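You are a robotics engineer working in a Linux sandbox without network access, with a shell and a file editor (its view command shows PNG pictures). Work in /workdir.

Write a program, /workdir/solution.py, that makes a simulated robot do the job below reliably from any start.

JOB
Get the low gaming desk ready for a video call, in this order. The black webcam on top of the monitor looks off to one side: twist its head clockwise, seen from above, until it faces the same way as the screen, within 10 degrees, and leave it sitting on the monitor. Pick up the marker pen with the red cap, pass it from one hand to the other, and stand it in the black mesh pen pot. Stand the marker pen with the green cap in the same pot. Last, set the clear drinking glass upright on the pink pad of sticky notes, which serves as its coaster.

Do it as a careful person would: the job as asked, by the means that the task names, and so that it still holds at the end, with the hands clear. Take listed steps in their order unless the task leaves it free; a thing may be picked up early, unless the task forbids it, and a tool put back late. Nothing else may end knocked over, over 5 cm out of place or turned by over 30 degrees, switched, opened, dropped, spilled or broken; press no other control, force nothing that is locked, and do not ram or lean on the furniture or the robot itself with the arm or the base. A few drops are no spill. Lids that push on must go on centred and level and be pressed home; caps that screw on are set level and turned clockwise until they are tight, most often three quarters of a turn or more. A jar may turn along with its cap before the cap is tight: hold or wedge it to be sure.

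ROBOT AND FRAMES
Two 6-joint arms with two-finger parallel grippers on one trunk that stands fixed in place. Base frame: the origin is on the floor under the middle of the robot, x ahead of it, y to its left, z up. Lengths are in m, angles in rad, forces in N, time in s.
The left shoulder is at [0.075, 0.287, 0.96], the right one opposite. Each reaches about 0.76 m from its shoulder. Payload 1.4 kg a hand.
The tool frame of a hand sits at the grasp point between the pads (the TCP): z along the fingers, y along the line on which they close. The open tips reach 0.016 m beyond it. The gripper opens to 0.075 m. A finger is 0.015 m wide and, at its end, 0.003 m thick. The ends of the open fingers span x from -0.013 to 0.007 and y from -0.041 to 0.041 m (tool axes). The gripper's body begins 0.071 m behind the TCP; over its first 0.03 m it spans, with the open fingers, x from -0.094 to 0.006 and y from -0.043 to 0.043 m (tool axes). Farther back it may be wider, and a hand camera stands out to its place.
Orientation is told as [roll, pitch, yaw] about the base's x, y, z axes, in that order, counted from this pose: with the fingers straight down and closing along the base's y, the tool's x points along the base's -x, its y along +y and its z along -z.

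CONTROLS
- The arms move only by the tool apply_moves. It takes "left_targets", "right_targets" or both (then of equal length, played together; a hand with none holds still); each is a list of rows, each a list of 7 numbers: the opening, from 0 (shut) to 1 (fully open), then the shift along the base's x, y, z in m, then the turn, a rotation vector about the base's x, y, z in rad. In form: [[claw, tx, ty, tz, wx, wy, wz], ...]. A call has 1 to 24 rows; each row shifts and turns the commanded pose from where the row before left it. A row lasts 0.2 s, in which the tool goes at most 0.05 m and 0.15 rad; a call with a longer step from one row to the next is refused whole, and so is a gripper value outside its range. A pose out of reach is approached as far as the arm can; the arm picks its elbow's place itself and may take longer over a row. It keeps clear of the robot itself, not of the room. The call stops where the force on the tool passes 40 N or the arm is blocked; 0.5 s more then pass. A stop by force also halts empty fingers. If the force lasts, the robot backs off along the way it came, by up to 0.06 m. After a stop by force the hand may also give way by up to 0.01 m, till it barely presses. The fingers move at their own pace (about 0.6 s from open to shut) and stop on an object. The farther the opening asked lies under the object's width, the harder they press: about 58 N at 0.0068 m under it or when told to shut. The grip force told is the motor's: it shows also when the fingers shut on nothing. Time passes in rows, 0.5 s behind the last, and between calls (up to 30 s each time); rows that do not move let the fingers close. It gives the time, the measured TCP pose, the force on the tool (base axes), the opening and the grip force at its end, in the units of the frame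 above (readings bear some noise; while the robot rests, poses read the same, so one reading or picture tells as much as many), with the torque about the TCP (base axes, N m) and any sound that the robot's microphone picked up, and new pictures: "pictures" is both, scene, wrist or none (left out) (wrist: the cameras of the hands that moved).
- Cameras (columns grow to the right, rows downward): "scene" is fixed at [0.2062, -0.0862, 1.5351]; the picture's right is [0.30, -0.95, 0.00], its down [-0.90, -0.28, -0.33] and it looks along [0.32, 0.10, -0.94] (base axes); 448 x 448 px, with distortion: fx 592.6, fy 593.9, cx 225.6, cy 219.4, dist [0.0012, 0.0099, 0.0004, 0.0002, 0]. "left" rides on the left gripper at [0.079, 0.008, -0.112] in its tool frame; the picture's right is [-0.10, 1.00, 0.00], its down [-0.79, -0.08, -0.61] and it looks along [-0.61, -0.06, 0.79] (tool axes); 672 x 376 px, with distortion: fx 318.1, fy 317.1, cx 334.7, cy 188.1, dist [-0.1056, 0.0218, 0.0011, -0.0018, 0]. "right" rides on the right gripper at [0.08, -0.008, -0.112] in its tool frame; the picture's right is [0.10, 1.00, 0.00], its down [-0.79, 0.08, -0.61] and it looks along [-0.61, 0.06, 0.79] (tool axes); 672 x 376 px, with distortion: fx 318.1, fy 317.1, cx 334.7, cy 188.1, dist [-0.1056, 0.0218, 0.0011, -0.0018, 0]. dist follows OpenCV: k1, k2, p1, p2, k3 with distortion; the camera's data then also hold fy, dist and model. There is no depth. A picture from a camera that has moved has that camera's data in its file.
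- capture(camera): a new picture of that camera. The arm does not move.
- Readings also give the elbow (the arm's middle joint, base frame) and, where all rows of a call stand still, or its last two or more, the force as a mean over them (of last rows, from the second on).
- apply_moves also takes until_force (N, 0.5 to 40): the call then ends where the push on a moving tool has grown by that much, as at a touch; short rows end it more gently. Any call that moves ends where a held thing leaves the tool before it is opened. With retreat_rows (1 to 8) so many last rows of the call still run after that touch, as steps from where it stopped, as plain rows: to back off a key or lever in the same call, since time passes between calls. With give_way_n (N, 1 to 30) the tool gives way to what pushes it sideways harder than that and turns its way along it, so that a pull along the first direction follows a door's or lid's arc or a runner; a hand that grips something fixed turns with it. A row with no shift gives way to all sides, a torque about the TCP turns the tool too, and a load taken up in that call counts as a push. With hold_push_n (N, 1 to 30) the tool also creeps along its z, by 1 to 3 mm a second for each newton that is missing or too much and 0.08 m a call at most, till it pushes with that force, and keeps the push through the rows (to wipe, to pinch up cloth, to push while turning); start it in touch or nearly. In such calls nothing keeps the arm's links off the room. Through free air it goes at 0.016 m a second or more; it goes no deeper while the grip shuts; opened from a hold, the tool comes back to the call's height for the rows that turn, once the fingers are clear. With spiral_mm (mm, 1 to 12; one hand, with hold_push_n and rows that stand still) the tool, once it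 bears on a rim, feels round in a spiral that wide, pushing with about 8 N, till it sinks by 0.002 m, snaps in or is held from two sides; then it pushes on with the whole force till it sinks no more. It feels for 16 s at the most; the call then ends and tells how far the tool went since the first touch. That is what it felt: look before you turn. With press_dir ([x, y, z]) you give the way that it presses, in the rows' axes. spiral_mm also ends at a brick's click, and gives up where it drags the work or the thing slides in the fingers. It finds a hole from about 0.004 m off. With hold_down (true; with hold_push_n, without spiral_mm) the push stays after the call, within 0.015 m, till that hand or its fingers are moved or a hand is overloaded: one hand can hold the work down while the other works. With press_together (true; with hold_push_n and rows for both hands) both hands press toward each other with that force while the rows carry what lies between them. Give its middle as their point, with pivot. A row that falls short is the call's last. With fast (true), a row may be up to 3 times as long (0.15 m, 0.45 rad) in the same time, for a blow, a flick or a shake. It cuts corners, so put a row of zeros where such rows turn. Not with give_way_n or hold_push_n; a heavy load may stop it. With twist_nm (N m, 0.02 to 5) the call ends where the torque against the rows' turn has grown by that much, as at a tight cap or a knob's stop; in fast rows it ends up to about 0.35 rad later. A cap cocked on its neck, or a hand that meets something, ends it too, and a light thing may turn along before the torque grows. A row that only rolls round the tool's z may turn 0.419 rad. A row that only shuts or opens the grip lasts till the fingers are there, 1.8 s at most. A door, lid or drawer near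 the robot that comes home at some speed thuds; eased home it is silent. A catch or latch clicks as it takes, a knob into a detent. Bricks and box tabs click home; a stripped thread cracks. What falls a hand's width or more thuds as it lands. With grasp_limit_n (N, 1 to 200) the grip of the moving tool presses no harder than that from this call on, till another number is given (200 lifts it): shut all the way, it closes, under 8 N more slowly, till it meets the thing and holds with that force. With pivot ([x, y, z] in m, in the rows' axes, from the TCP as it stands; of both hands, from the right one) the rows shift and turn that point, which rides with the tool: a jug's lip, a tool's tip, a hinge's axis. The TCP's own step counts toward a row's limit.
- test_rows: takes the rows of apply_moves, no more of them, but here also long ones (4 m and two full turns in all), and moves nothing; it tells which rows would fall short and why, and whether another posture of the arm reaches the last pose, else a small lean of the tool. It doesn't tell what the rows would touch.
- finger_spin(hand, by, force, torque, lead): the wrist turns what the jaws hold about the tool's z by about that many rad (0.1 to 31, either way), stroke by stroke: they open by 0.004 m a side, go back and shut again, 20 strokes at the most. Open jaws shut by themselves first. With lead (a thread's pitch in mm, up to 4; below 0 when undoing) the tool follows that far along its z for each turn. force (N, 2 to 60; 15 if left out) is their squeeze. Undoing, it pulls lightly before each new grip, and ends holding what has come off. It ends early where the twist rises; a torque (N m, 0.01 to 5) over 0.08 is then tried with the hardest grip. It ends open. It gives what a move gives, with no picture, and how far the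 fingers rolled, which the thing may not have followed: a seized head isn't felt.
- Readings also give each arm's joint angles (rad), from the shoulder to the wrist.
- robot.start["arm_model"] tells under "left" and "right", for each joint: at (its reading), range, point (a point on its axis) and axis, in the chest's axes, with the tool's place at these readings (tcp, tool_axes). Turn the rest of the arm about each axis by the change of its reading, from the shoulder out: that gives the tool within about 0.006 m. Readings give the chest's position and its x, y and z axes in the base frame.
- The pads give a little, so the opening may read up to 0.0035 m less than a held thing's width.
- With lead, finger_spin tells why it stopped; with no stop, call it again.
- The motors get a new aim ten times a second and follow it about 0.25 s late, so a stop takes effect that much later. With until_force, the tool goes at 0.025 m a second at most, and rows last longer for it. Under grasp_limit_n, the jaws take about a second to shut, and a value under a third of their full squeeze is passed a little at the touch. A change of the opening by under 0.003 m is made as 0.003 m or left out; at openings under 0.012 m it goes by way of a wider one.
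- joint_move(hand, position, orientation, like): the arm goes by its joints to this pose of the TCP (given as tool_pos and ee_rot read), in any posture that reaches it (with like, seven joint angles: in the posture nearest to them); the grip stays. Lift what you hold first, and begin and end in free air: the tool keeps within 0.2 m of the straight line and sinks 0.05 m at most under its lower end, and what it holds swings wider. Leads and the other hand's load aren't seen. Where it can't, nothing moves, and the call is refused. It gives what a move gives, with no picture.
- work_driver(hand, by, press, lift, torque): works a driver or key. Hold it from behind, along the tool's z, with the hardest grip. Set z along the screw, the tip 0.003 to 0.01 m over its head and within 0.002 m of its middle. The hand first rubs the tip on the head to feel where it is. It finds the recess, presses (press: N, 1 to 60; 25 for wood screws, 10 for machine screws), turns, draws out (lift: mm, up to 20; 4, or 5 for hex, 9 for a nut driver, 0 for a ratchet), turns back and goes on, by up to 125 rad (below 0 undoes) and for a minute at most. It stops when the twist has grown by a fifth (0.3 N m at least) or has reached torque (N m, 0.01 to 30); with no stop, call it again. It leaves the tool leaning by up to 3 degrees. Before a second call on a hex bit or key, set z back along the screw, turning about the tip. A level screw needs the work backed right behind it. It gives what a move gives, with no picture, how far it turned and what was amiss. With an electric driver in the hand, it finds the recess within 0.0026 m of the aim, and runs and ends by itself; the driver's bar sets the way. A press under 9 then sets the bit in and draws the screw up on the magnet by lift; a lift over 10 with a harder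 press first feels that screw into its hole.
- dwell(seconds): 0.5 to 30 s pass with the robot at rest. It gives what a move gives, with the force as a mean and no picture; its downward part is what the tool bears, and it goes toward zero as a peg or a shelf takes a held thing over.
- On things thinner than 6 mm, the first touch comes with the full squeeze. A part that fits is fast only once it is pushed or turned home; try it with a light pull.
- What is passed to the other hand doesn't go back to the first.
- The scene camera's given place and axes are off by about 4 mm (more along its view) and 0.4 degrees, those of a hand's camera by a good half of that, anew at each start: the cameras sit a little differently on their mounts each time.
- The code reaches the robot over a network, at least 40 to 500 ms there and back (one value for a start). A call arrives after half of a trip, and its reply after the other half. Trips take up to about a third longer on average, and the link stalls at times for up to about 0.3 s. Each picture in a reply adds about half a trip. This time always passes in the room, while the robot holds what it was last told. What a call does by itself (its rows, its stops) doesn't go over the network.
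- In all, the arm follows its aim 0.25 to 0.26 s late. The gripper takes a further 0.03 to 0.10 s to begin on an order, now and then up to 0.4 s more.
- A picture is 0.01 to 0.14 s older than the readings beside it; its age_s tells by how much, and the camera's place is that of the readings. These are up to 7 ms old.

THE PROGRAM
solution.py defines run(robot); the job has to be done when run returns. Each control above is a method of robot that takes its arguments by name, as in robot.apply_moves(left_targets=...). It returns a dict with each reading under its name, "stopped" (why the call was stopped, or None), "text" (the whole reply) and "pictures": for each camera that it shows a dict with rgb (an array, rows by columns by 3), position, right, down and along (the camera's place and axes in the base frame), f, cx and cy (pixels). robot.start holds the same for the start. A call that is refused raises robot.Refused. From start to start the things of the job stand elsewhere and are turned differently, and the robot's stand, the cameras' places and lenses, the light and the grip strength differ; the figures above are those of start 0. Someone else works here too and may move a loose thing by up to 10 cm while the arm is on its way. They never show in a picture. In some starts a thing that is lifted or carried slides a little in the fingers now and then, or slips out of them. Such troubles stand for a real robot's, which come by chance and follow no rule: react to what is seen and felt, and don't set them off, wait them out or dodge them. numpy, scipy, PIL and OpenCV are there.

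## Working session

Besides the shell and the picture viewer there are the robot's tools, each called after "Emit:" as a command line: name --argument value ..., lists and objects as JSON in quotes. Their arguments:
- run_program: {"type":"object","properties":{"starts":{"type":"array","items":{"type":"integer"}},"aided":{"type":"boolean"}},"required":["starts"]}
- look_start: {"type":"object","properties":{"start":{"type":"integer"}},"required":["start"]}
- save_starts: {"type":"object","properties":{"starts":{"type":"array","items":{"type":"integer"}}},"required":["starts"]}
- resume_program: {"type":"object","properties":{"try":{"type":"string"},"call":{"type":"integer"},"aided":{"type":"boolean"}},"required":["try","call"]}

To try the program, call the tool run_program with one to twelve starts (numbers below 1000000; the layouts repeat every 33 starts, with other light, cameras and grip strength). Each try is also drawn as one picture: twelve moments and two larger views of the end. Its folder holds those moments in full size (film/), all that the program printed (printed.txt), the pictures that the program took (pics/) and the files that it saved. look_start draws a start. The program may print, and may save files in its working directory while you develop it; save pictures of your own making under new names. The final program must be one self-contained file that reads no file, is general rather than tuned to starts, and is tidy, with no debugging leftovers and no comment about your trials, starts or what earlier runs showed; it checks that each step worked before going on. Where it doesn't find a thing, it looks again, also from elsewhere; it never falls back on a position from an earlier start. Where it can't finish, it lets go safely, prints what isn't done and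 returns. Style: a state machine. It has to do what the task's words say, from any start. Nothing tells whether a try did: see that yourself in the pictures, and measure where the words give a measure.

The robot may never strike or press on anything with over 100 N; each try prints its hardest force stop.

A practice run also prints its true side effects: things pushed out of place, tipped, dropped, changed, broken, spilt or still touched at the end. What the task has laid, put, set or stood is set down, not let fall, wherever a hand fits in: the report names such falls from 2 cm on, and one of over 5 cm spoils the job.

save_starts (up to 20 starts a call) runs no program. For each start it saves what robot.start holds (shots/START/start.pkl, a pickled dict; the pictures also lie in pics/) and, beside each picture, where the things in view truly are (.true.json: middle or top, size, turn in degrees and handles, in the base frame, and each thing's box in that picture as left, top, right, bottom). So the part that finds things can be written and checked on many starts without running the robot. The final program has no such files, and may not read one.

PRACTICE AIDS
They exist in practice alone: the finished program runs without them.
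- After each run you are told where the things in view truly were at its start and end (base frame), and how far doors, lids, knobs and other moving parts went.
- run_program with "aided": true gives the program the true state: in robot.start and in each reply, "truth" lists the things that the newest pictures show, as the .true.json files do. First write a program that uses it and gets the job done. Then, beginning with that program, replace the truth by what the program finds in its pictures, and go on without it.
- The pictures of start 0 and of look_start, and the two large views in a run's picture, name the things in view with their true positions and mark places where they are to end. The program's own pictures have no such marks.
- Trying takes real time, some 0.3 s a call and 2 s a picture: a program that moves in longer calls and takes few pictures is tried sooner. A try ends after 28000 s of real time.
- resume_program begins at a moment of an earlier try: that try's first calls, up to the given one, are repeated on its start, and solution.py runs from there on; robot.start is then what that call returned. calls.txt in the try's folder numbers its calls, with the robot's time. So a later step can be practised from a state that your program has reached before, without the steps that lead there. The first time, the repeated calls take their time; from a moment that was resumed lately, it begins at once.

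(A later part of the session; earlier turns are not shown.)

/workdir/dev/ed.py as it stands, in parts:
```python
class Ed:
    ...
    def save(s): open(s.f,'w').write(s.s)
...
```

Emit:
run_program --starts '[80025,80026,80027,80029,80030,80031,80032,80034,80036,80038]'

```text
start 80025: the program ran to its end; ended at 438 s after 226 calls; force stops 0; side effects: none; picture: runs/043_start80025/film.png
truly, at the start (base frame, m): webcam head middle [0.563, 0.046, 0.739], turned to 40.0 degrees (shut -60.0, open 60.0); marker pen middle [0.343, 0.04, 0.409], turned -90.0 degrees; pen pot middle [0.348, -0.088, 0.357], turned -175.0 degrees; marker pen middle [0.367, 0.04, 0.409], turned -90.0 degrees; tumbler middle [0.355, 0.04, 0.354], turned -90.0 degrees; sticky notes middle [0.349, -0.195, 0.313], turned 93.0 degrees; webcam middle [0.569, 0.046, 0.695], turned -90.0 degrees
truly, at the end (base frame, m): webcam head middle [0.562, 0.044, 0.739], turned to -1.0 degrees (shut -60.0, open 60.0); marker pen middle [0.333, -0.091, 0.378], turned 164.0 degrees; pen pot middle [0.348, -0.088, 0.357], turned -175.0 degrees; marker pen middle [0.341, -0.072, 0.377], turned 164.0 degrees; tumbler middle [0.352, -0.192, 0.364], turned -104.0 degrees; sticky notes middle [0.349, -0.195, 0.313], turned 93.0 degrees; headset middle [0.407, 0.253, 0.37], turned -90.0 degrees; webcam middle [0.569, 0.044, 0.695], turned -91.0 degrees; lamp cord middle [0.329, 0.415, 0.359]; headset volume wheel middle [0.354, 0.174, 0.336], turned to 120.0 degrees (shut 0.0, open 240.0); forward mouse button middle [0.441, -0.262, 0.33], slid to -0.0 (shut 0.0, open 0.001); menu mouse button middle [0.458, -0.313, 0.334], slid to -0.0 (shut 0.0, open 0.001); scroll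 wheel middle [0.464, -0.297, 0.334], turned to -0.0 degrees (shut 0.0, open 360.0); main mouse button middle [0.464, -0.281, 0.334], slid to -0.0 (shut 0.0, open 0.001); mouse middle [0.429, -0.292, 0.329], turned -99.0 degrees; keypad enter key middle [0.436, -0.219, 0.333], slid to -0.0 (shut 0.0, open 0.004)
truly, parts that move: webcam head turns from -60 (shut) to 60 (open) degrees: 40 at the start, -1 to 40 on the way, -1 at the end; monitor screen turns from -4 (shut) to 15 (open) degrees: -0 at the start, -0.2 to -0 on the way, -0.2 at the end; keypad zero key slides from 0 (shut) to 4 (open) mm: -0 at the start, -0 to -0 on the way, -0 at the end; forward arrow key slides from 0 (shut) to 4 (open) mm: -0 at the start, -0 to -0 on the way, -0 at the end; decimal key slides from 0 (shut) to 4 (open) mm: -0 at the start, -0 to -0 on the way, -0 at the end; down arrow key slides from 0 (shut) to 4 (open) mm: -0 at the start, -0 to -0 on the way, -0 at the end; back arrow key slides from 0 (shut) to 4 (open) mm: -0 at the start, -0 to -0 on the way, -0 at the end; keypad enter key slides from 0 (shut) to 4 (open) mm: -0 at the start, -0 to -0 on the way, -0 at the end
The job is done.

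start 80026: the program ran to its end; ended at 448 s after 229 calls; force stops 0; side effects: none; picture: runs/043_start80026/film.png
truly, at the start (base frame, m): webcam head middle [0.513, 0.046, 0.739], turned to 40.0 degrees (shut -60.0, open 60.0); marker pen middle [0.293, 0.04, 0.409], turned -90.0 degrees; pen pot middle [0.288, -0.085, 0.357], turned -94.0 degrees; marker pen middle [0.317, 0.04, 0.409], turned -90.0 degrees; tumbler middle [0.305, 0.04, 0.354], turned -90.0 degrees; sticky notes middle [0.305, -0.195, 0.313], turned -90.0 degrees; webcam middle [0.519, 0.046, 0.695], turned -90.0 degrees; monitor screen middle [0.511, -0.011, 0.524], turned to -0.0 degrees (shut -4.0, open 15.0)
truly, at the end (base frame, m): webcam head middle [0.512, 0.044, 0.739], turned to 0.6 degrees (shut -60.0, open 60.0); marker pen middle [0.273, -0.086, 0.377], turned 168.0 degrees; pen pot middle [0.288, -0.085, 0.357], turned -94.0 degrees; marker pen middle [0.28, -0.068, 0.378], turned 170.0 degrees; tumbler middle [0.304, -0.19, 0.364], turned -97.0 degrees; sticky notes middle [0.305, -0.195, 0.313], turned -90.0 degrees; webcam middle [0.519, 0.044, 0.695], turned -92.0 degrees; headset middle [0.357, 0.253, 0.37], turned -90.0 degrees; lamp cord middle [0.279, 0.414, 0.359]; menu mouse button middle [0.408, -0.313, 0.334], slid to -0.0 (shut 0.0, open 0.001); scroll wheel middle [0.414, -0.297, 0.334], turned to -0.0 degrees (shut 0.0, open 360.0); main mouse button middle [0.414, -0.281, 0.334], slid to -0.0 (shut 0.0, open 0.001); forward mouse button middle [0.391, -0.262, 0.33], slid to -0.0 (shut 0.0, open 0.001); keypad enter key middle [0.386, -0.219, 0.333], slid to -0.0 (shut 0.0, open 0.004); mouse middle [0.379, -0.292, 0.329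], turned -99.0 degrees; headset volume wheel middle [0.304, 0.174, 0.336], turned to 120.0 degrees (shut 0.0, open 240.0)
truly, parts that move: webcam head turns from -60 (shut) to 60 (open) degrees: 40 at the start, 0.6 to 40 on the way, 0.6 at the end; monitor screen turns from -4 (shut) to 15 (open) degrees: -0 at the start, -0.2 to -0 on the way, -0.2 at the end; forward arrow key slides from 0 (shut) to 4 (open) mm: -0 at the start, -0 to -0 on the way, -0 at the end; keypad zero key slides from 0 (shut) to 4 (open) mm: -0 at the start, -0 to -0 on the way, -0 at the end; down arrow key slides from 0 (shut) to 4 (open) mm: -0 at the start, -0 to -0 on the way, -0 at the end; decimal key slides from 0 (shut) to 4 (open) mm: -0 at the start, -0 to -0 on the way, -0 at the end; back arrow key slides from 0 (shut) to 4 (open) mm: -0 at the start, -0 to -0 on the way, -0 at the end; keypad one key slides from 0 (shut) to 4 (open) mm: -0 at the start, -0 to -0 on the way, -0 at the end
The job is done.

start 80027: the program ran to its end; ended at 596 s after 481 calls; force stops 0; side effects: none; picture: runs/043_start80027/film.png
truly, at the start (base frame, m): webcam head middle [0.613, 0.096, 0.739], turned to 40.0 degrees (shut -60.0, open 60.0); marker pen middle [0.393, 0.09, 0.409], turned -90.0 degrees; pen pot middle [0.395, -0.037, 0.357], turned 178.0 degrees; marker pen middle [0.417, 0.09, 0.409], turned -90.0 degrees; tumbler middle [0.405, 0.09, 0.354], turned -90.0 degrees; sticky notes middle [0.405, -0.145, 0.313], turned -90.0 degrees; webcam middle [0.619, 0.096, 0.695], turned -90.0 degrees
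truly, at the end (base frame, m): webcam head middle [0.613, 0.094, 0.739], turned to -0.1 degrees (shut -60.0, open 60.0); marker pen middle [0.383, -0.038, 0.376], turned 177.0 degrees; pen pot middle [0.395, -0.037, 0.357], turned 178.0 degrees; marker pen middle [0.387, -0.019, 0.378], turned 178.0 degrees; tumbler middle [0.405, -0.145, 0.364], turned -115.0 degrees; sticky notes middle [0.405, -0.145, 0.313], turned -90.0 degrees; lamp plug middle [0.309, 0.54, 0.5], turned -6.0 degrees; headset middle [0.457, 0.303, 0.37], turned -90.0 degrees; webcam middle [0.619, 0.095, 0.695], turned -90.0 degrees; headset volume wheel middle [0.404, 0.224, 0.336], turned to 120.0 degrees (shut 0.0, open 240.0); lamp cord middle [0.379, 0.464, 0.359]; control key middle [0.484, 0.191, 0.332], slid to -0.0 (shut 0.0, open 0.004); menu mouse button middle [0.508, -0.263, 0.334], slid to -0.0 (shut 0.0, open 0.001); mouse middle [0.479, -0.242, 0.329], turned -99.0 degrees; scroll wheel middle [0.514, -0.247, 0.334], turned to -0.0 degrees (shut 0.0, open 360.0); menu key middle [0.483, 0.168, 0.332], slid to -0.0 (shut 0.0, open 0.004)
truly, parts that move: webcam head turns from -60 (shut) to 60 (open) degrees: 40 at the start, -0.1 to 40.7 on the way, -0.1 at the end; monitor screen turns from -4 (shut) to 15 (open) degrees: -0 at the start, -0.2 to -0 on the way, -0.2 at the end; decimal key slides from 0 (shut) to 4 (open) mm: -0 at the start, -0 to -0 on the way, -0 at the end; keypad zero key slides from 0 (shut) to 4 (open) mm: -0 at the start, -0 to -0 on the way, -0 at the end; keypad enter key slides from 0 (shut) to 4 (open) mm: -0 at the start, -0 to -0 on the way, -0 at the end; forward arrow key slides from 0 (shut) to 4 (open) mm: -0 at the start, -0 to -0 on the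 way, -0 at the end; keypad three key slides from 0 (shut) to 4 (open) mm: -0 at the start, -0 to -0 on the way, -0 at the end; down arrow key slides from 0 (shut) to 4 (open) mm: -0 at the start, -0 to -0 on the way, -0 at the end
The job is done.

start 80029: the program ran to its end; ended at 430 s after 228 calls; force stops 0; side effects: none; picture: runs/043_start80029/film.png
truly, at the start (base frame, m): webcam head middle [0.513, -0.004, 0.739], turned to 40.0 degrees (shut -60.0, open 60.0); marker pen middle [0.293, -0.01, 0.409], turned -90.0 degrees; pen pot middle [0.295, -0.14, 0.357], turned -88.0 degrees; marker pen middle [0.317, -0.01, 0.409], turned -90.0 degrees; tumbler middle [0.305, -0.01, 0.354], turned -90.0 degrees; sticky notes middle [0.305, -0.245, 0.313], turned -90.0 degrees; webcam middle [0.519, -0.004, 0.695], turned -90.0 degrees; monitor screen middle [0.511, -0.061, 0.524], turned to -0.0 degrees (shut -4.0, open 15.0)
truly, at the end (base frame, m): webcam head middle [0.512, -0.007, 0.739], turned to -0.7 degrees (shut -60.0, open 60.0); marker pen middle [0.283, -0.141, 0.377], turned -179.0 degrees; pen pot middle [0.295, -0.14, 0.357], turned -88.0 degrees; marker pen middle [0.289, -0.123, 0.377], turned 179.0 degrees; tumbler middle [0.313, -0.243, 0.364], turned -85.0 degrees; sticky notes middle [0.305, -0.245, 0.313], turned -90.0 degrees; monitor screen middle [0.511, -0.061, 0.524], turned to -0.2 degrees (shut -4.0, open 15.0); webcam middle [0.519, -0.006, 0.695], turned -91.0 degrees; lamp cord middle [0.279, 0.364, 0.359]; headset middle [0.357, 0.203, 0.37], turned -90.0 degrees; keypad enter key middle [0.386, -0.269, 0.333], slid to -0.0 (shut 0.0, open 0.004); decimal key middle [0.377, -0.251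, 0.332], slid to -0.0 (shut 0.0, open 0.004); keypad three key middle [0.396, -0.251, 0.333], slid to -0.0 (shut 0.0, open 0.004); keypad zero key middle [0.377, -0.232, 0.332], slid to -0.0 (shut 0.0, open 0.004); plus key middle [0.423, -0.27, 0.334], slid to -0.0 (shut 0.0, open 0.004); keypad six key middle [0.414, -0.251, 0.334], slid to -0.0 (shut 0.0, open 0.004)
truly, parts that move: webcam head turns from -60 (shut) to 60 (open) degrees: 40 at the start, -0.7 to 40.1 on the way, -0.7 at the end; monitor screen turns from -4 (shut) to 15 (open) degrees: -0 at the start, -0.2 to -0 on the way, -0.2 at the end; back arrow key slides from 0 (shut) to 4 (open) mm: -0 at the start, -0 to -0 on the way, -0 at the end; down arrow key slides from 0 (shut) to 4 (open) mm: -0 at the start, -0 to -0 on the way, -0 at the end; second control key slides from 0 (shut) to 4 (open) mm: -0 at the start, -0 to -0 on the way, -0 at the end; forward arrow key slides from 0 (shut) to 4 (open) mm: -0 at the start, -0 to -0 on the way, -0 at the end; up arrow key slides from 0 (shut) to 4 (open) mm: -0 at the start, -0 to -0 on the way, -0 at the end; second shift key slides from 0 (shut) to 4 (open) mm: -0 at the start, -0 to -0 on the way, -0 at the end
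The job is done.

start 80030: the program ran to its end; ended at 576 s after 406 calls; force stops 0; side effects: none; picture: runs/043_start80030/film.png
truly, at the start (base frame, m): webcam head middle [0.563, 0.096, 0.739], turned to 40.0 degrees (shut -60.0, open 60.0); marker pen middle [0.343, 0.09, 0.409], turned -90.0 degrees; pen pot middle [0.341, -0.035, 0.357], turned 95.0 degrees; marker pen middle [0.367, 0.09, 0.409], turned -90.0 degrees; tumbler middle [0.355, 0.09, 0.354], turned -90.0 degrees; sticky notes middle [0.355, -0.145, 0.313], turned -90.0 degrees; webcam middle [0.569, 0.096, 0.695], turned -90.0 degrees
truly, at the end (base frame, m): webcam head middle [0.562, 0.094, 0.739], turned to 1.1 degrees (shut -60.0, open 60.0); marker pen middle [0.324, -0.037, 0.377], turned 161.0 degrees; pen pot middle [0.339, -0.036, 0.357], turned 97.0 degrees; marker pen middle [0.335, -0.022, 0.376], turned 161.0 degrees; tumbler middle [0.36, -0.144, 0.364], turned -141.0 degrees; sticky notes middle [0.355, -0.145, 0.313], turned -90.0 degrees; webcam middle [0.569, 0.094, 0.695], turned -92.0 degrees; headset middle [0.407, 0.303, 0.37], turned -90.0 degrees; headset volume wheel middle [0.354, 0.224, 0.336], turned to 120.0 degrees (shut 0.0, open 240.0); monitor screen middle [0.561, 0.039, 0.524], turned to -0.2 degrees (shut -4.0, open 15.0); control key middle [0.434, 0.191, 0.332], slid to -0.0 (shut 0.0, open 0.004); menu mouse button middle [0.458, -0.263, 0.334], slid to -0.0 (shut 0.0, open 0.001); scroll wheel middle [0.464, -0.247, 0.334], turned to -0.0 degrees (shut 0.0, open 360.0); mouse middle [0.429, -0.242, 0.329], turned -99.0 degrees; shift key middle [0.452, 0.181, 0.333], slid to -0.0 (shut 0.0, open 0.004); menu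 key middle [0.434, 0.168, 0.332], slid to -0.0 (shut 0.0, open 0.004)
truly, parts that move: webcam head turns from -60 (shut) to 60 (open) degrees: 40 at the start, 1.1 to 40 on the way, 1.1 at the end; monitor screen turns from -4 (shut) to 15 (open) degrees: -0 at the start, -0.2 to -0 on the way, -0.2 at the end; decimal key slides from 0 (shut) to 4 (open) mm: -0 at the start, -0 to -0 on the way, -0 at the end; keypad zero key slides from 0 (shut) to 4 (open) mm: -0 at the start, -0 to -0 on the way, -0 at the end; keypad enter key slides from 0 (shut) to 4 (open) mm: -0 at the start, -0 to -0 on the way, -0 at the end; forward arrow key slides from 0 (shut) to 4 (open) mm: -0 at the start, -0 to -0 on the way, -0 at the end; keypad three key slides from 0 (shut) to 4 (open) mm: -0 at the start, -0 to -0 on the way, -0 at the end; keypad two key slides from 0 (shut) to 4 (open) mm: -0 at the start, -0 to -0 on the way, -0 at the end
set_glass: the right hand was stopped (stopped in row 7 (right hand): the held thing left the tool; the commanded pose is now the measured one)
The job is done.

start 80031: the program ran to its end; ended at 885 s after 526 calls; force stops 0; side effects: tumbler was dropped, not set down; picture: runs/043_start80031/film.png
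truly, at the start (base frame, m): webcam head middle [0.613, 0.096, 0.739], turned to 40.0 degrees (shut -60.0, open 60.0); marker pen middle [0.393, 0.09, 0.409], turned -90.0 degrees; pen pot middle [0.388, -0.033, 0.357], turned 3.0 degrees; marker pen middle [0.417, 0.09, 0.409], turned -90.0 degrees; tumbler middle [0.405, 0.09, 0.354], turned -90.0 degrees; sticky notes middle [0.405, -0.145, 0.313], turned -90.0 degrees; webcam middle [0.619, 0.096, 0.695], turned -90.0 degrees; extension lead plug middle [0.359, 0.536, 0.76], turned -6.0 degrees
truly, at the end (base frame, m): webcam head middle [0.612, 0.094, 0.739], turned to -0.4 degrees (shut -60.0, open 60.0); marker pen middle [0.377, -0.019, 0.378], turned 151.0 degrees; pen pot middle [0.388, -0.033, 0.357], turned 3.0 degrees; marker pen middle [0.382, -0.037, 0.374], turned 165.0 degrees; tumbler middle [0.401, -0.143, 0.364], turned 36.0 degrees; sticky notes middle [0.405, -0.145, 0.313], turned -90.0 degrees; lamp plug middle [0.309, 0.54, 0.5], turned -6.0 degrees; headset middle [0.457, 0.303, 0.37], turned -90.0 degrees; webcam middle [0.619, 0.094, 0.695], turned -91.0 degrees; headset volume wheel middle [0.404, 0.224, 0.336], turned to 120.0 degrees (shut 0.0, open 240.0); lamp cord middle [0.379, 0.464, 0.359]; menu mouse button middle [0.508, -0.263, 0.334], slid to -0.0 (shut 0.0, open 0.001); mouse middle [0.479, -0.242, 0.329], turned -99.0 degrees; scroll wheel middle [0.514, -0.247, 0.334], turned to -0.0 degrees (shut 0.0, open 360.0); forward mouse button middle [0.491, -0.212, 0.33], slid to -0.0 (shut 0.0, open 0.001); main mouse button middle [0.514, -0.231, 0.334], slid to -0.0 (shut 0.0, open 0.001)
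truly, parts that move: webcam head turns from -60 (shut) to 60 (open) degrees: 40 at the start, -0.4 to 40 on the way, -0.4 at the end; monitor screen turns from -4 (shut) to 15 (open) degrees: -0 at the start, -0.2 to -0 on the way, -0.2 at the end; decimal key slides from 0 (shut) to 4 (open) mm: -0 at the start, -0 to -0 on the way, -0 at the end; keypad zero key slides from 0 (shut) to 4 (open) mm: -0 at the start, -0 to -0 on the way, -0 at the end; keypad enter key slides from 0 (shut) to 4 (open) mm: -0 at the start, -0 to -0 on the way, -0 at the end; forward arrow key slides from 0 (shut) to 4 (open) mm: -0 at the start, -0 to -0 on the way, -0 at the end; keypad three key slides from 0 (shut) to 4 (open) mm: -0 at the start, -0 to -0 on the way, -0 at the end; down arrow key slides from 0 (shut) to 4 (open) mm: -0 at the start, -0 to -0 on the way, -0 at the end
set_glass: the right hand was stopped (stopped in row 7 (right hand): the held thing left the tool; the commanded pose is now the measured one)
find_glass: the pad was not found
find_glass: the pad was not found
find_glass: the pad was not found
find_glass: the pad was not found
Not done: set the glass on the pad; leave both pens standing in the pot; take the hands clear

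start 80032: the program ran to its end; ended at 604 s after 361 calls; force stops 0; side effects: none; picture: runs/043_start80032/film.png
truly, at the start (base frame, m): webcam head middle [0.513, 0.096, 0.739], turned to 40.0 degrees (shut -60.0, open 60.0); marker pen middle [0.293, 0.09, 0.409], turned -90.0 degrees; pen pot middle [0.29, -0.043, 0.357], turned -99.0 degrees; marker pen middle [0.317, 0.09, 0.409], turned -90.0 degrees; tumbler middle [0.305, 0.09, 0.354], turned -90.0 degrees; sticky notes middle [0.305, -0.145, 0.313], turned -90.0 degrees; webcam middle [0.519, 0.096, 0.695], turned -90.0 degrees
truly, at the end (base frame, m): webcam head middle [0.512, 0.094, 0.739], turned to -0.7 degrees (shut -60.0, open 60.0); marker pen middle [0.281, -0.051, 0.376], turned -176.0 degrees; pen pot middle [0.29, -0.043, 0.357], turned -99.0 degrees; marker pen middle [0.276, -0.028, 0.378], turned -166.0 degrees; tumbler middle [0.305, -0.14, 0.364], turned -123.0 degrees; sticky notes middle [0.305, -0.145, 0.313], turned -90.0 degrees; webcam middle [0.519, 0.095, 0.695], turned -91.0 degrees; headset middle [0.357, 0.303, 0.37], turned -90.0 degrees; monitor screen middle [0.511, 0.039, 0.524], turned to -0.2 degrees (shut -4.0, open 15.0); menu mouse button middle [0.408, -0.263, 0.334], slid to -0.0 (shut 0.0, open 0.001); scroll wheel middle [0.414, -0.247, 0.334], turned to -0.0 degrees (shut 0.0, open 360.0); main mouse button middle [0.414, -0.231, 0.334], slid to -0.0 (shut 0.0, open 0.001); headset volume wheel middle [0.304, 0.224, 0.336], turned to 120.0 degrees (shut 0.0, open 240.0); forward mouse button middle [0.391, -0.212, 0.33], slid to -0.0 (shut 0.0, open 0.001); mouse middle [0.379, -0.242, 0.329], turned -99.0 degrees;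 control key middle [0.384, 0.191, 0.332], slid to -0.0 (shut 0.0, open 0.004)
truly, parts that move: webcam head turns from -60 (shut) to 60 (open) degrees: 40 at the start, -0.7 to 40 on the way, -0.7 at the end; monitor screen turns from -4 (shut) to 15 (open) degrees: -0 at the start, -0.2 to -0 on the way, -0.2 at the end; decimal key slides from 0 (shut) to 4 (open) mm: -0 at the start, -0 to -0 on the way, -0 at the end; keypad enter key slides from 0 (shut) to 4 (open) mm: -0 at the start, -0 to -0 on the way, -0 at the end; keypad zero key slides from 0 (shut) to 4 (open) mm: -0 at the start, -0 to -0 on the way, -0 at the end; keypad three key slides from 0 (shut) to 4 (open) mm: -0 at the start, -0 to -0 on the way, -0 at the end; keypad two key slides from 0 (shut) to 4 (open) mm: -0 at the start, -0 to -0 on the way, -0 at the end; forward arrow key slides from 0 (shut) to 4 (open) mm: -0 at the start, -0 to -0 on the way, -0 at the end
The job is done.

start 80034: the program ran to its end; ended at 478 s after 352 calls; force stops 0; side effects: none; picture: runs/043_start80034/film.png
truly, at the start (base frame, m): webcam head middle [0.513, 0.096, 0.739], turned to 40.0 degrees (shut -60.0, open 60.0); marker pen middle [0.293, 0.09, 0.409], turned -90.0 degrees; pen pot middle [0.302, -0.05, 0.357], turned -90.0 degrees; marker pen middle [0.317, 0.09, 0.409], turned -90.0 degrees; tumbler middle [0.305, 0.09, 0.354], turned -90.0 degrees; sticky notes middle [0.305, -0.145, 0.313], turned -90.0 degrees; webcam middle [0.519, 0.096, 0.695], turned -90.0 degrees; monitor screen middle [0.511, 0.039, 0.524], turned to -0.0 degrees (shut -4.0, open 15.0)
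truly, at the end (base frame, m): webcam head middle [0.513, 0.094, 0.739], turned to -1.2 degrees (shut -60.0, open 60.0); marker pen middle [0.302, -0.058, 0.374], turned -129.0 degrees; pen pot middle [0.302, -0.05, 0.357], turned -90.0 degrees; marker pen middle [0.282, -0.048, 0.378], turned -122.0 degrees; tumbler middle [0.306, -0.142, 0.364], turned -136.0 degrees; sticky notes middle [0.305, -0.145, 0.313], turned -90.0 degrees; webcam middle [0.519, 0.095, 0.695], turned -90.0 degrees; headset middle [0.357, 0.303, 0.37], turned -90.0 degrees; monitor screen middle [0.511, 0.039, 0.524], turned to -0.2 degrees (shut -4.0, open 15.0); menu mouse button middle [0.408, -0.263, 0.334], slid to -0.0 (shut 0.0, open 0.001); scroll wheel middle [0.414, -0.247, 0.334], turned to -0.0 degrees (shut 0.0, open 360.0); headset volume wheel middle [0.304, 0.224, 0.336], turned to 120.0 degrees (shut 0.0, open 240.0); main mouse button middle [0.414, -0.231, 0.334], slid to -0.0 (shut 0.0, open 0.001); mouse middle [0.379, -0.242, 0.329], turned -99.0 degrees; forward mouse button middle [0.391, -0.212, 0.33], slid to -0.0 (shut 0.0, open 0.001); control key middle [0.384, 0.191, 0.332], slid to -0.0 (shut 0.0, open 0.004)
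truly, parts that move: webcam head turns from -60 (shut) to 60 (open) degrees: 40 at the start, -1.2 to 40 on the way, -1.2 at the end; monitor screen turns from -4 (shut) to 15 (open) degrees: -0 at the start, -0.2 to -0 on the way, -0.2 at the end; decimal key slides from 0 (shut) to 4 (open) mm: -0 at the start, -0 to -0 on the way, -0 at the end; keypad enter key slides from 0 (shut) to 4 (open) mm: -0 at the start, -0 to -0 on the way, -0 at the end; keypad zero key slides from 0 (shut) to 4 (open) mm: -0 at the start, -0 to -0 on the way, -0 at the end; keypad three key slides from 0 (shut) to 4 (open) mm: -0 at the start, -0 to -0 on the way, -0 at the end; keypad two key slides from 0 (shut) to 4 (open) mm: -0 at the start, -0 to -0 on the way, -0 at the end; forward arrow key slides from 0 (shut) to 4 (open) mm: -0 at the start, -0 to -0 on the way, -0 at the end
The job is done.

start 80036: the program ran to its end; ended at 555 s after 265 calls; force stops 0; side effects: none; picture: runs/043_start80036/film.png
truly, at the start (base frame, m): webcam head middle [0.563, 0.046, 0.739], turned to 40.0 degrees (shut -60.0, open 60.0); marker pen middle [0.343, 0.04, 0.409], turned -90.0 degrees; pen pot middle [0.352, -0.1, 0.357], turned -90.0 degrees; marker pen middle [0.367, 0.04, 0.409], turned -90.0 degrees; tumbler middle [0.355, 0.04, 0.354], turned -90.0 degrees; sticky notes middle [0.355, -0.195, 0.313], turned -90.0 degrees; webcam middle [0.569, 0.046, 0.695], turned -90.0 degrees
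truly, at the end (base frame, m): webcam head middle [0.564, 0.045, 0.739], turned to -1.2 degrees (shut -60.0, open 60.0); marker pen middle [0.337, -0.102, 0.377], turned 170.0 degrees; pen pot middle [0.352, -0.1, 0.357], turned -90.0 degrees; marker pen middle [0.346, -0.086, 0.377], turned 168.0 degrees; tumbler middle [0.354, -0.195, 0.364], turned -83.0 degrees; sticky notes middle [0.355, -0.195, 0.313], turned -90.0 degrees; headset middle [0.407, 0.253, 0.37], turned -90.0 degrees; webcam middle [0.569, 0.045, 0.695], turned -90.0 degrees; lamp cord middle [0.329, 0.414, 0.359]; forward mouse button middle [0.441, -0.262, 0.33], slid to -0.0 (shut 0.0, open 0.001); menu mouse button middle [0.458, -0.313, 0.334], slid to -0.0 (shut 0.0, open 0.001); main mouse button middle [0.464, -0.281, 0.334], slid to -0.0 (shut 0.0, open 0.001); scroll wheel middle [0.463, -0.297, 0.334], turned to -0.0 degrees (shut 0.0, open 360.0); keypad enter key middle [0.436, -0.219, 0.333], slid to -0.0 (shut 0.0, open 0.004); mouse middle [0.429, -0.292, 0.329], turned -99.0 degrees; decimal key middle [0.427, -0.201, 0.332], slid to -0.0 (shut 0.0, open 0.004)
truly, parts that move: webcam head turns from -60 (shut) to 60 (open) degrees: 40 at the start, -1.2 to 40.1 on the way, -1.2 at the end; monitor screen turns from -4 (shut) to 15 (open) degrees: -0 at the start, -0.2 to -0 on the way, -0.2 at the end; keypad zero key slides from 0 (shut) to 4 (open) mm: -0 at the start, -0 to -0 on the way, -0 at the end; forward arrow key slides from 0 (shut) to 4 (open) mm: -0 at the start, -0 to -0 on the way, -0 at the end; decimal key slides from 0 (shut) to 4 (open) mm: -0 at the start, -0 to -0 on the way, -0 at the end; down arrow key slides from 0 (shut) to 4 (open) mm: -0 at the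 start, -0 to -0 on the way, -0 at the end; back arrow key slides from 0 (shut) to 4 (open) mm: -0 at the start, -0 to -0 on the way, -0 at the end; keypad enter key slides from 0 (shut) to 4 (open) mm: -0 at the start, -0 to -0 on the way, -0 at the end
set_glass: the right hand was stopped (stopped in row 4 (right hand): the held thing left the tool; the commanded pose is now the measured one)
The job is done.

start 80038: the program ran to its end; ended at 415 s after 224 calls; force stops 0; side effects: none; picture: runs/043_start80038/film.png
truly, at the start (base frame, m): webcam head middle [0.513, -0.004, 0.739], turned to 40.0 degrees (shut -60.0, open 60.0); marker pen middle [0.293, -0.01, 0.409], turned -90.0 degrees; pen pot middle [0.302, -0.15, 0.357], turned -90.0 degrees; marker pen middle [0.317, -0.01, 0.409], turned -90.0 degrees; tumbler middle [0.305, -0.01, 0.354], turned -90.0 degrees; sticky notes middle [0.305, -0.245, 0.313], turned -90.0 degrees; webcam middle [0.519, -0.004, 0.695], turned -90.0 degrees
truly, at the end (base frame, m): webcam head middle [0.513, -0.006, 0.739], turned to -1.5 degrees (shut -60.0, open 60.0); marker pen middle [0.29, -0.145, 0.377], turned 151.0 degrees; pen pot middle [0.302, -0.15, 0.357], turned -90.0 degrees; marker pen middle [0.303, -0.13, 0.378], turned 153.0 degrees; tumbler middle [0.304, -0.242, 0.364], turned -95.0 degrees; sticky notes middle [0.305, -0.245, 0.313], turned -90.0 degrees; lamp plug middle [0.209, 0.44, 0.5], turned -6.0 degrees; monitor screen middle [0.511, -0.061, 0.524], turned to -0.2 degrees (shut -4.0, open 15.0); webcam middle [0.519, -0.006, 0.695], turned -90.0 degrees; lamp cord middle [0.279, 0.364, 0.359]; headset middle [0.357, 0.203, 0.37], turned -90.0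 degrees; keypad enter key middle [0.386, -0.269, 0.333], slid to -0.0 (shut 0.0, open 0.004); decimal key middle [0.377, -0.251, 0.332], slid to -0.0 (shut 0.0, open 0.004); keypad three key middle [0.396, -0.251, 0.333], slid to -0.0 (shut 0.0, open 0.004); plus key middle [0.423, -0.27, 0.334], slid to -0.0 (shut 0.0, open 0.004); keypad six key middle [0.414, -0.251, 0.334], slid to -0.0 (shut 0.0, open 0.004)
truly, parts that move: webcam head turns from -60 (shut) to 60 (open) degrees: 40 at the start, -1.5 to 40 on the way, -1.5 at the end; monitor screen turns from -4 (shut) to 15 (open) degrees: -0 at the start, -0.2 to -0 on the way, -0.2 at the end; back arrow key slides from 0 (shut) to 4 (open) mm: -0 at the start, -0 to -0 on the way, -0 at the end; down arrow key slides from 0 (shut) to 4 (open) mm: -0 at the start, -0 to -0 on the way, -0 at the end; forward arrow key slides from 0 (shut) to 4 (open) mm: -0 at the start, -0 to -0 on the way, -0 at the end; second control key slides from 0 (shut) to 4 (open) mm: -0 at the start, -0 to -0 on the way, -0 at the end; up arrow key slides from 0 (shut) to 4 (open) mm: -0 at the start, -0 to -0 on the way, -0 at the end; keypad zero key slides from 0 (shut) to 4 (open) mm: -0 at the start, -0 to -0 on the way, -0 at the end
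The job is done.
```

```bash
cd /workdir; for s in 80030 80031 80036; do echo "--- $s"; grep -n -i -B6 -A4 'left the tool\|stopped' runs/043_start$s/calls.txt | cut -c1-220 | head -30; done; tail -5 runs/043_start80031/calls.txt | cut -c1-200; ls runs/043_start80031/pics | grep png | tail -60 | tr '\n' ' '
```

```text
--- 80030
--- 80031
--- 80036
522 874.3 s capture
523 876.3 s test_rows
524 879.2 s apply_moves
525 879.5 s capture
526 884.7 s apply_moves
198_right.png 202_left.png 206_left.png 210_right.png 213_right.png 331_left.png 355_left.png 358_left.png 362_right.png 365_right.png 372_right.png 390_left.png 393_left.png 397_right.png 400_right.png 407_right.png 432_right.png 435_right.png 438_right.png 442_right.png 445_right.png 448_right.png 451_right.png 454_right.png 458_left.png 462_left.png 465_left.png 469_right.png 472_right.png 475_right.png 478_right.png 482_right.png 485_right.png 488_right.png 491_right.png 495_left.png 498_left.png 502_left.png 506_right.png 509_right.png 512_right.png 515_right.png 518_right.png 521_right.png 525_right.png 528_right.png 532_left.png 535_left.png 538_left.png 542_right.png 546_right.png 549_right.png 552_right.png 555_right.png 558_right.png 561_right.png 564_right.png 568_left.png 572_left.png 575_left.png 
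```

View /workdir/runs/043_start80031/film.png

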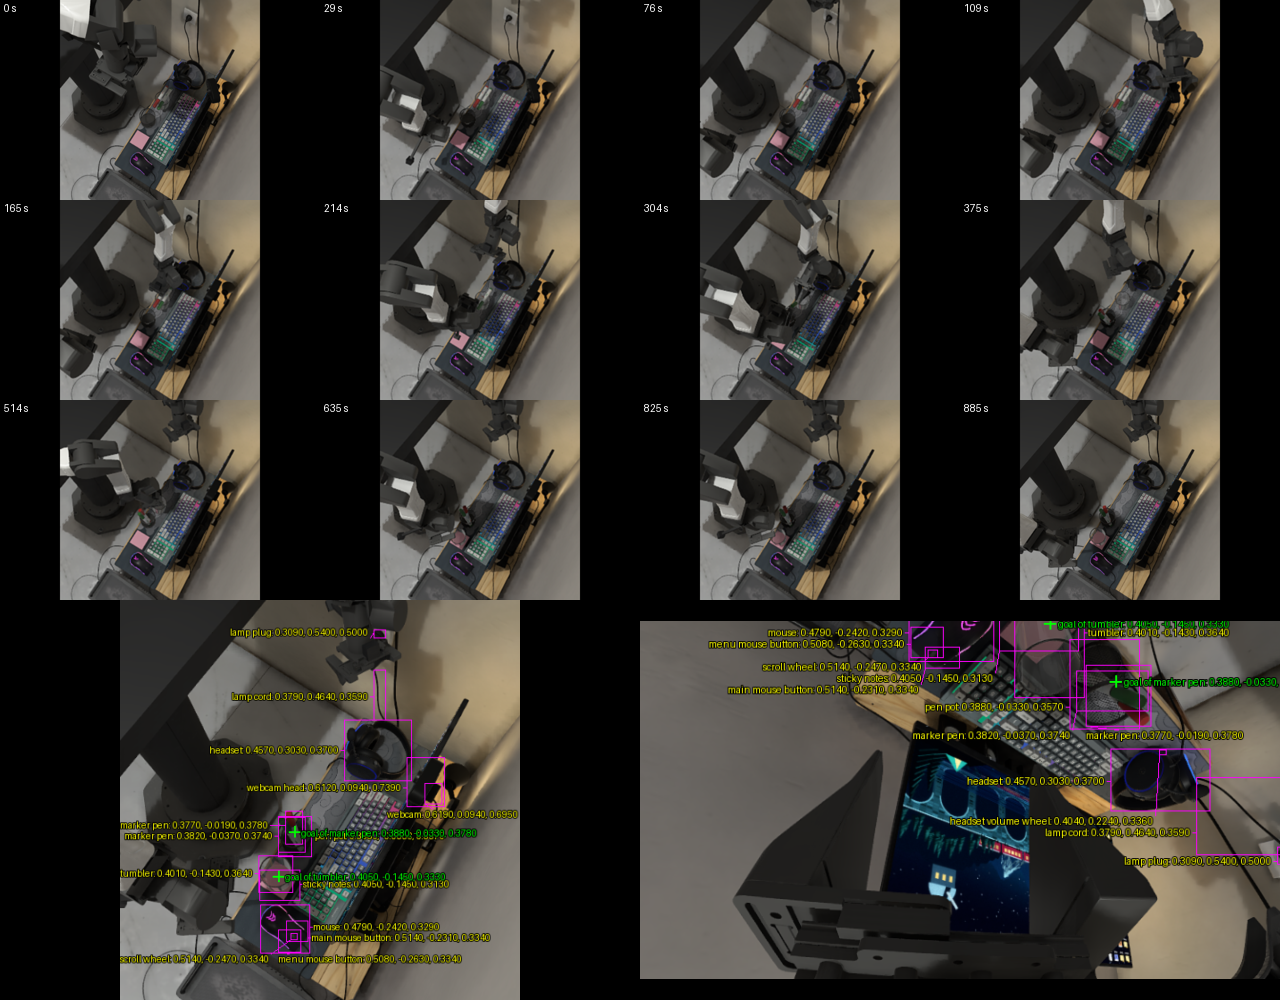

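```bash
cd /workdir; sed -n '355,400p' runs/043_start80031/calls.txt | tr '\n' ';'; python3 - <<'E'
from PIL import Image, ImageDraw
names='407_right 432_right 435_right 438_right 442_right 445_right 448_right 451_right'.split()
im=Image.new('RGB',(1344,376*4))
for i,n in enumerate(names):
    p=Image.open(f'runs/043_start80031/pics/{n}.png').convert('RGB'); ImageDraw.Draw(p).text((4,4),n,fill='yellow'); im.paste(p,((i%2)*672,(i//2)*376))
im.save('dev/m1.png')
E
```

```text
355 562.5 s apply_moves;356 562.8 s capture;357 564.4 s test_rows;358 567.4 s apply_moves;359 567.8 s capture;360 571.3 s apply_moves;361 571.7 s test_rows;362 572.0 s test_rows;363 574.7 s apply_moves;364 577.1 s apply_moves;365 577.4 s capture;366 580.5 s apply_moves;367 582.1 s apply_moves;368 583.8 s apply_moves;369 585.5 s apply_moves;370 587.1 s apply_moves;371 588.8 s apply_moves;372 590.5 s apply_moves;373 591.9 s apply_moves;374 593.4 s apply_moves;375 595.4 s apply_moves;376 597.0 s apply_moves;377 599.3 s apply_moves;378 601.4 s apply_moves;379 602.8 s apply_moves;380 604.5 s apply_moves;381 606.1 s apply_moves;382 607.8 s apply_moves;383 609.4 s apply_moves;384 610.9 s apply_moves;385 612.5 s apply_moves;386 615.6 s apply_moves;387 615.9 s test_rows;388 618.6 s apply_moves;389 618.9 s capture;390 620.5 s test_rows;391 623.6 s apply_moves;392 623.9 s capture;393 626.6 s test_rows;394 629.6 s apply_moves;395 630.0 s capture;396 631.6 s test_rows;397 634.6 s apply_moves;398 635.0 s capture;399 636.8 s test_rows;400 639.6 s apply_moves;
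```

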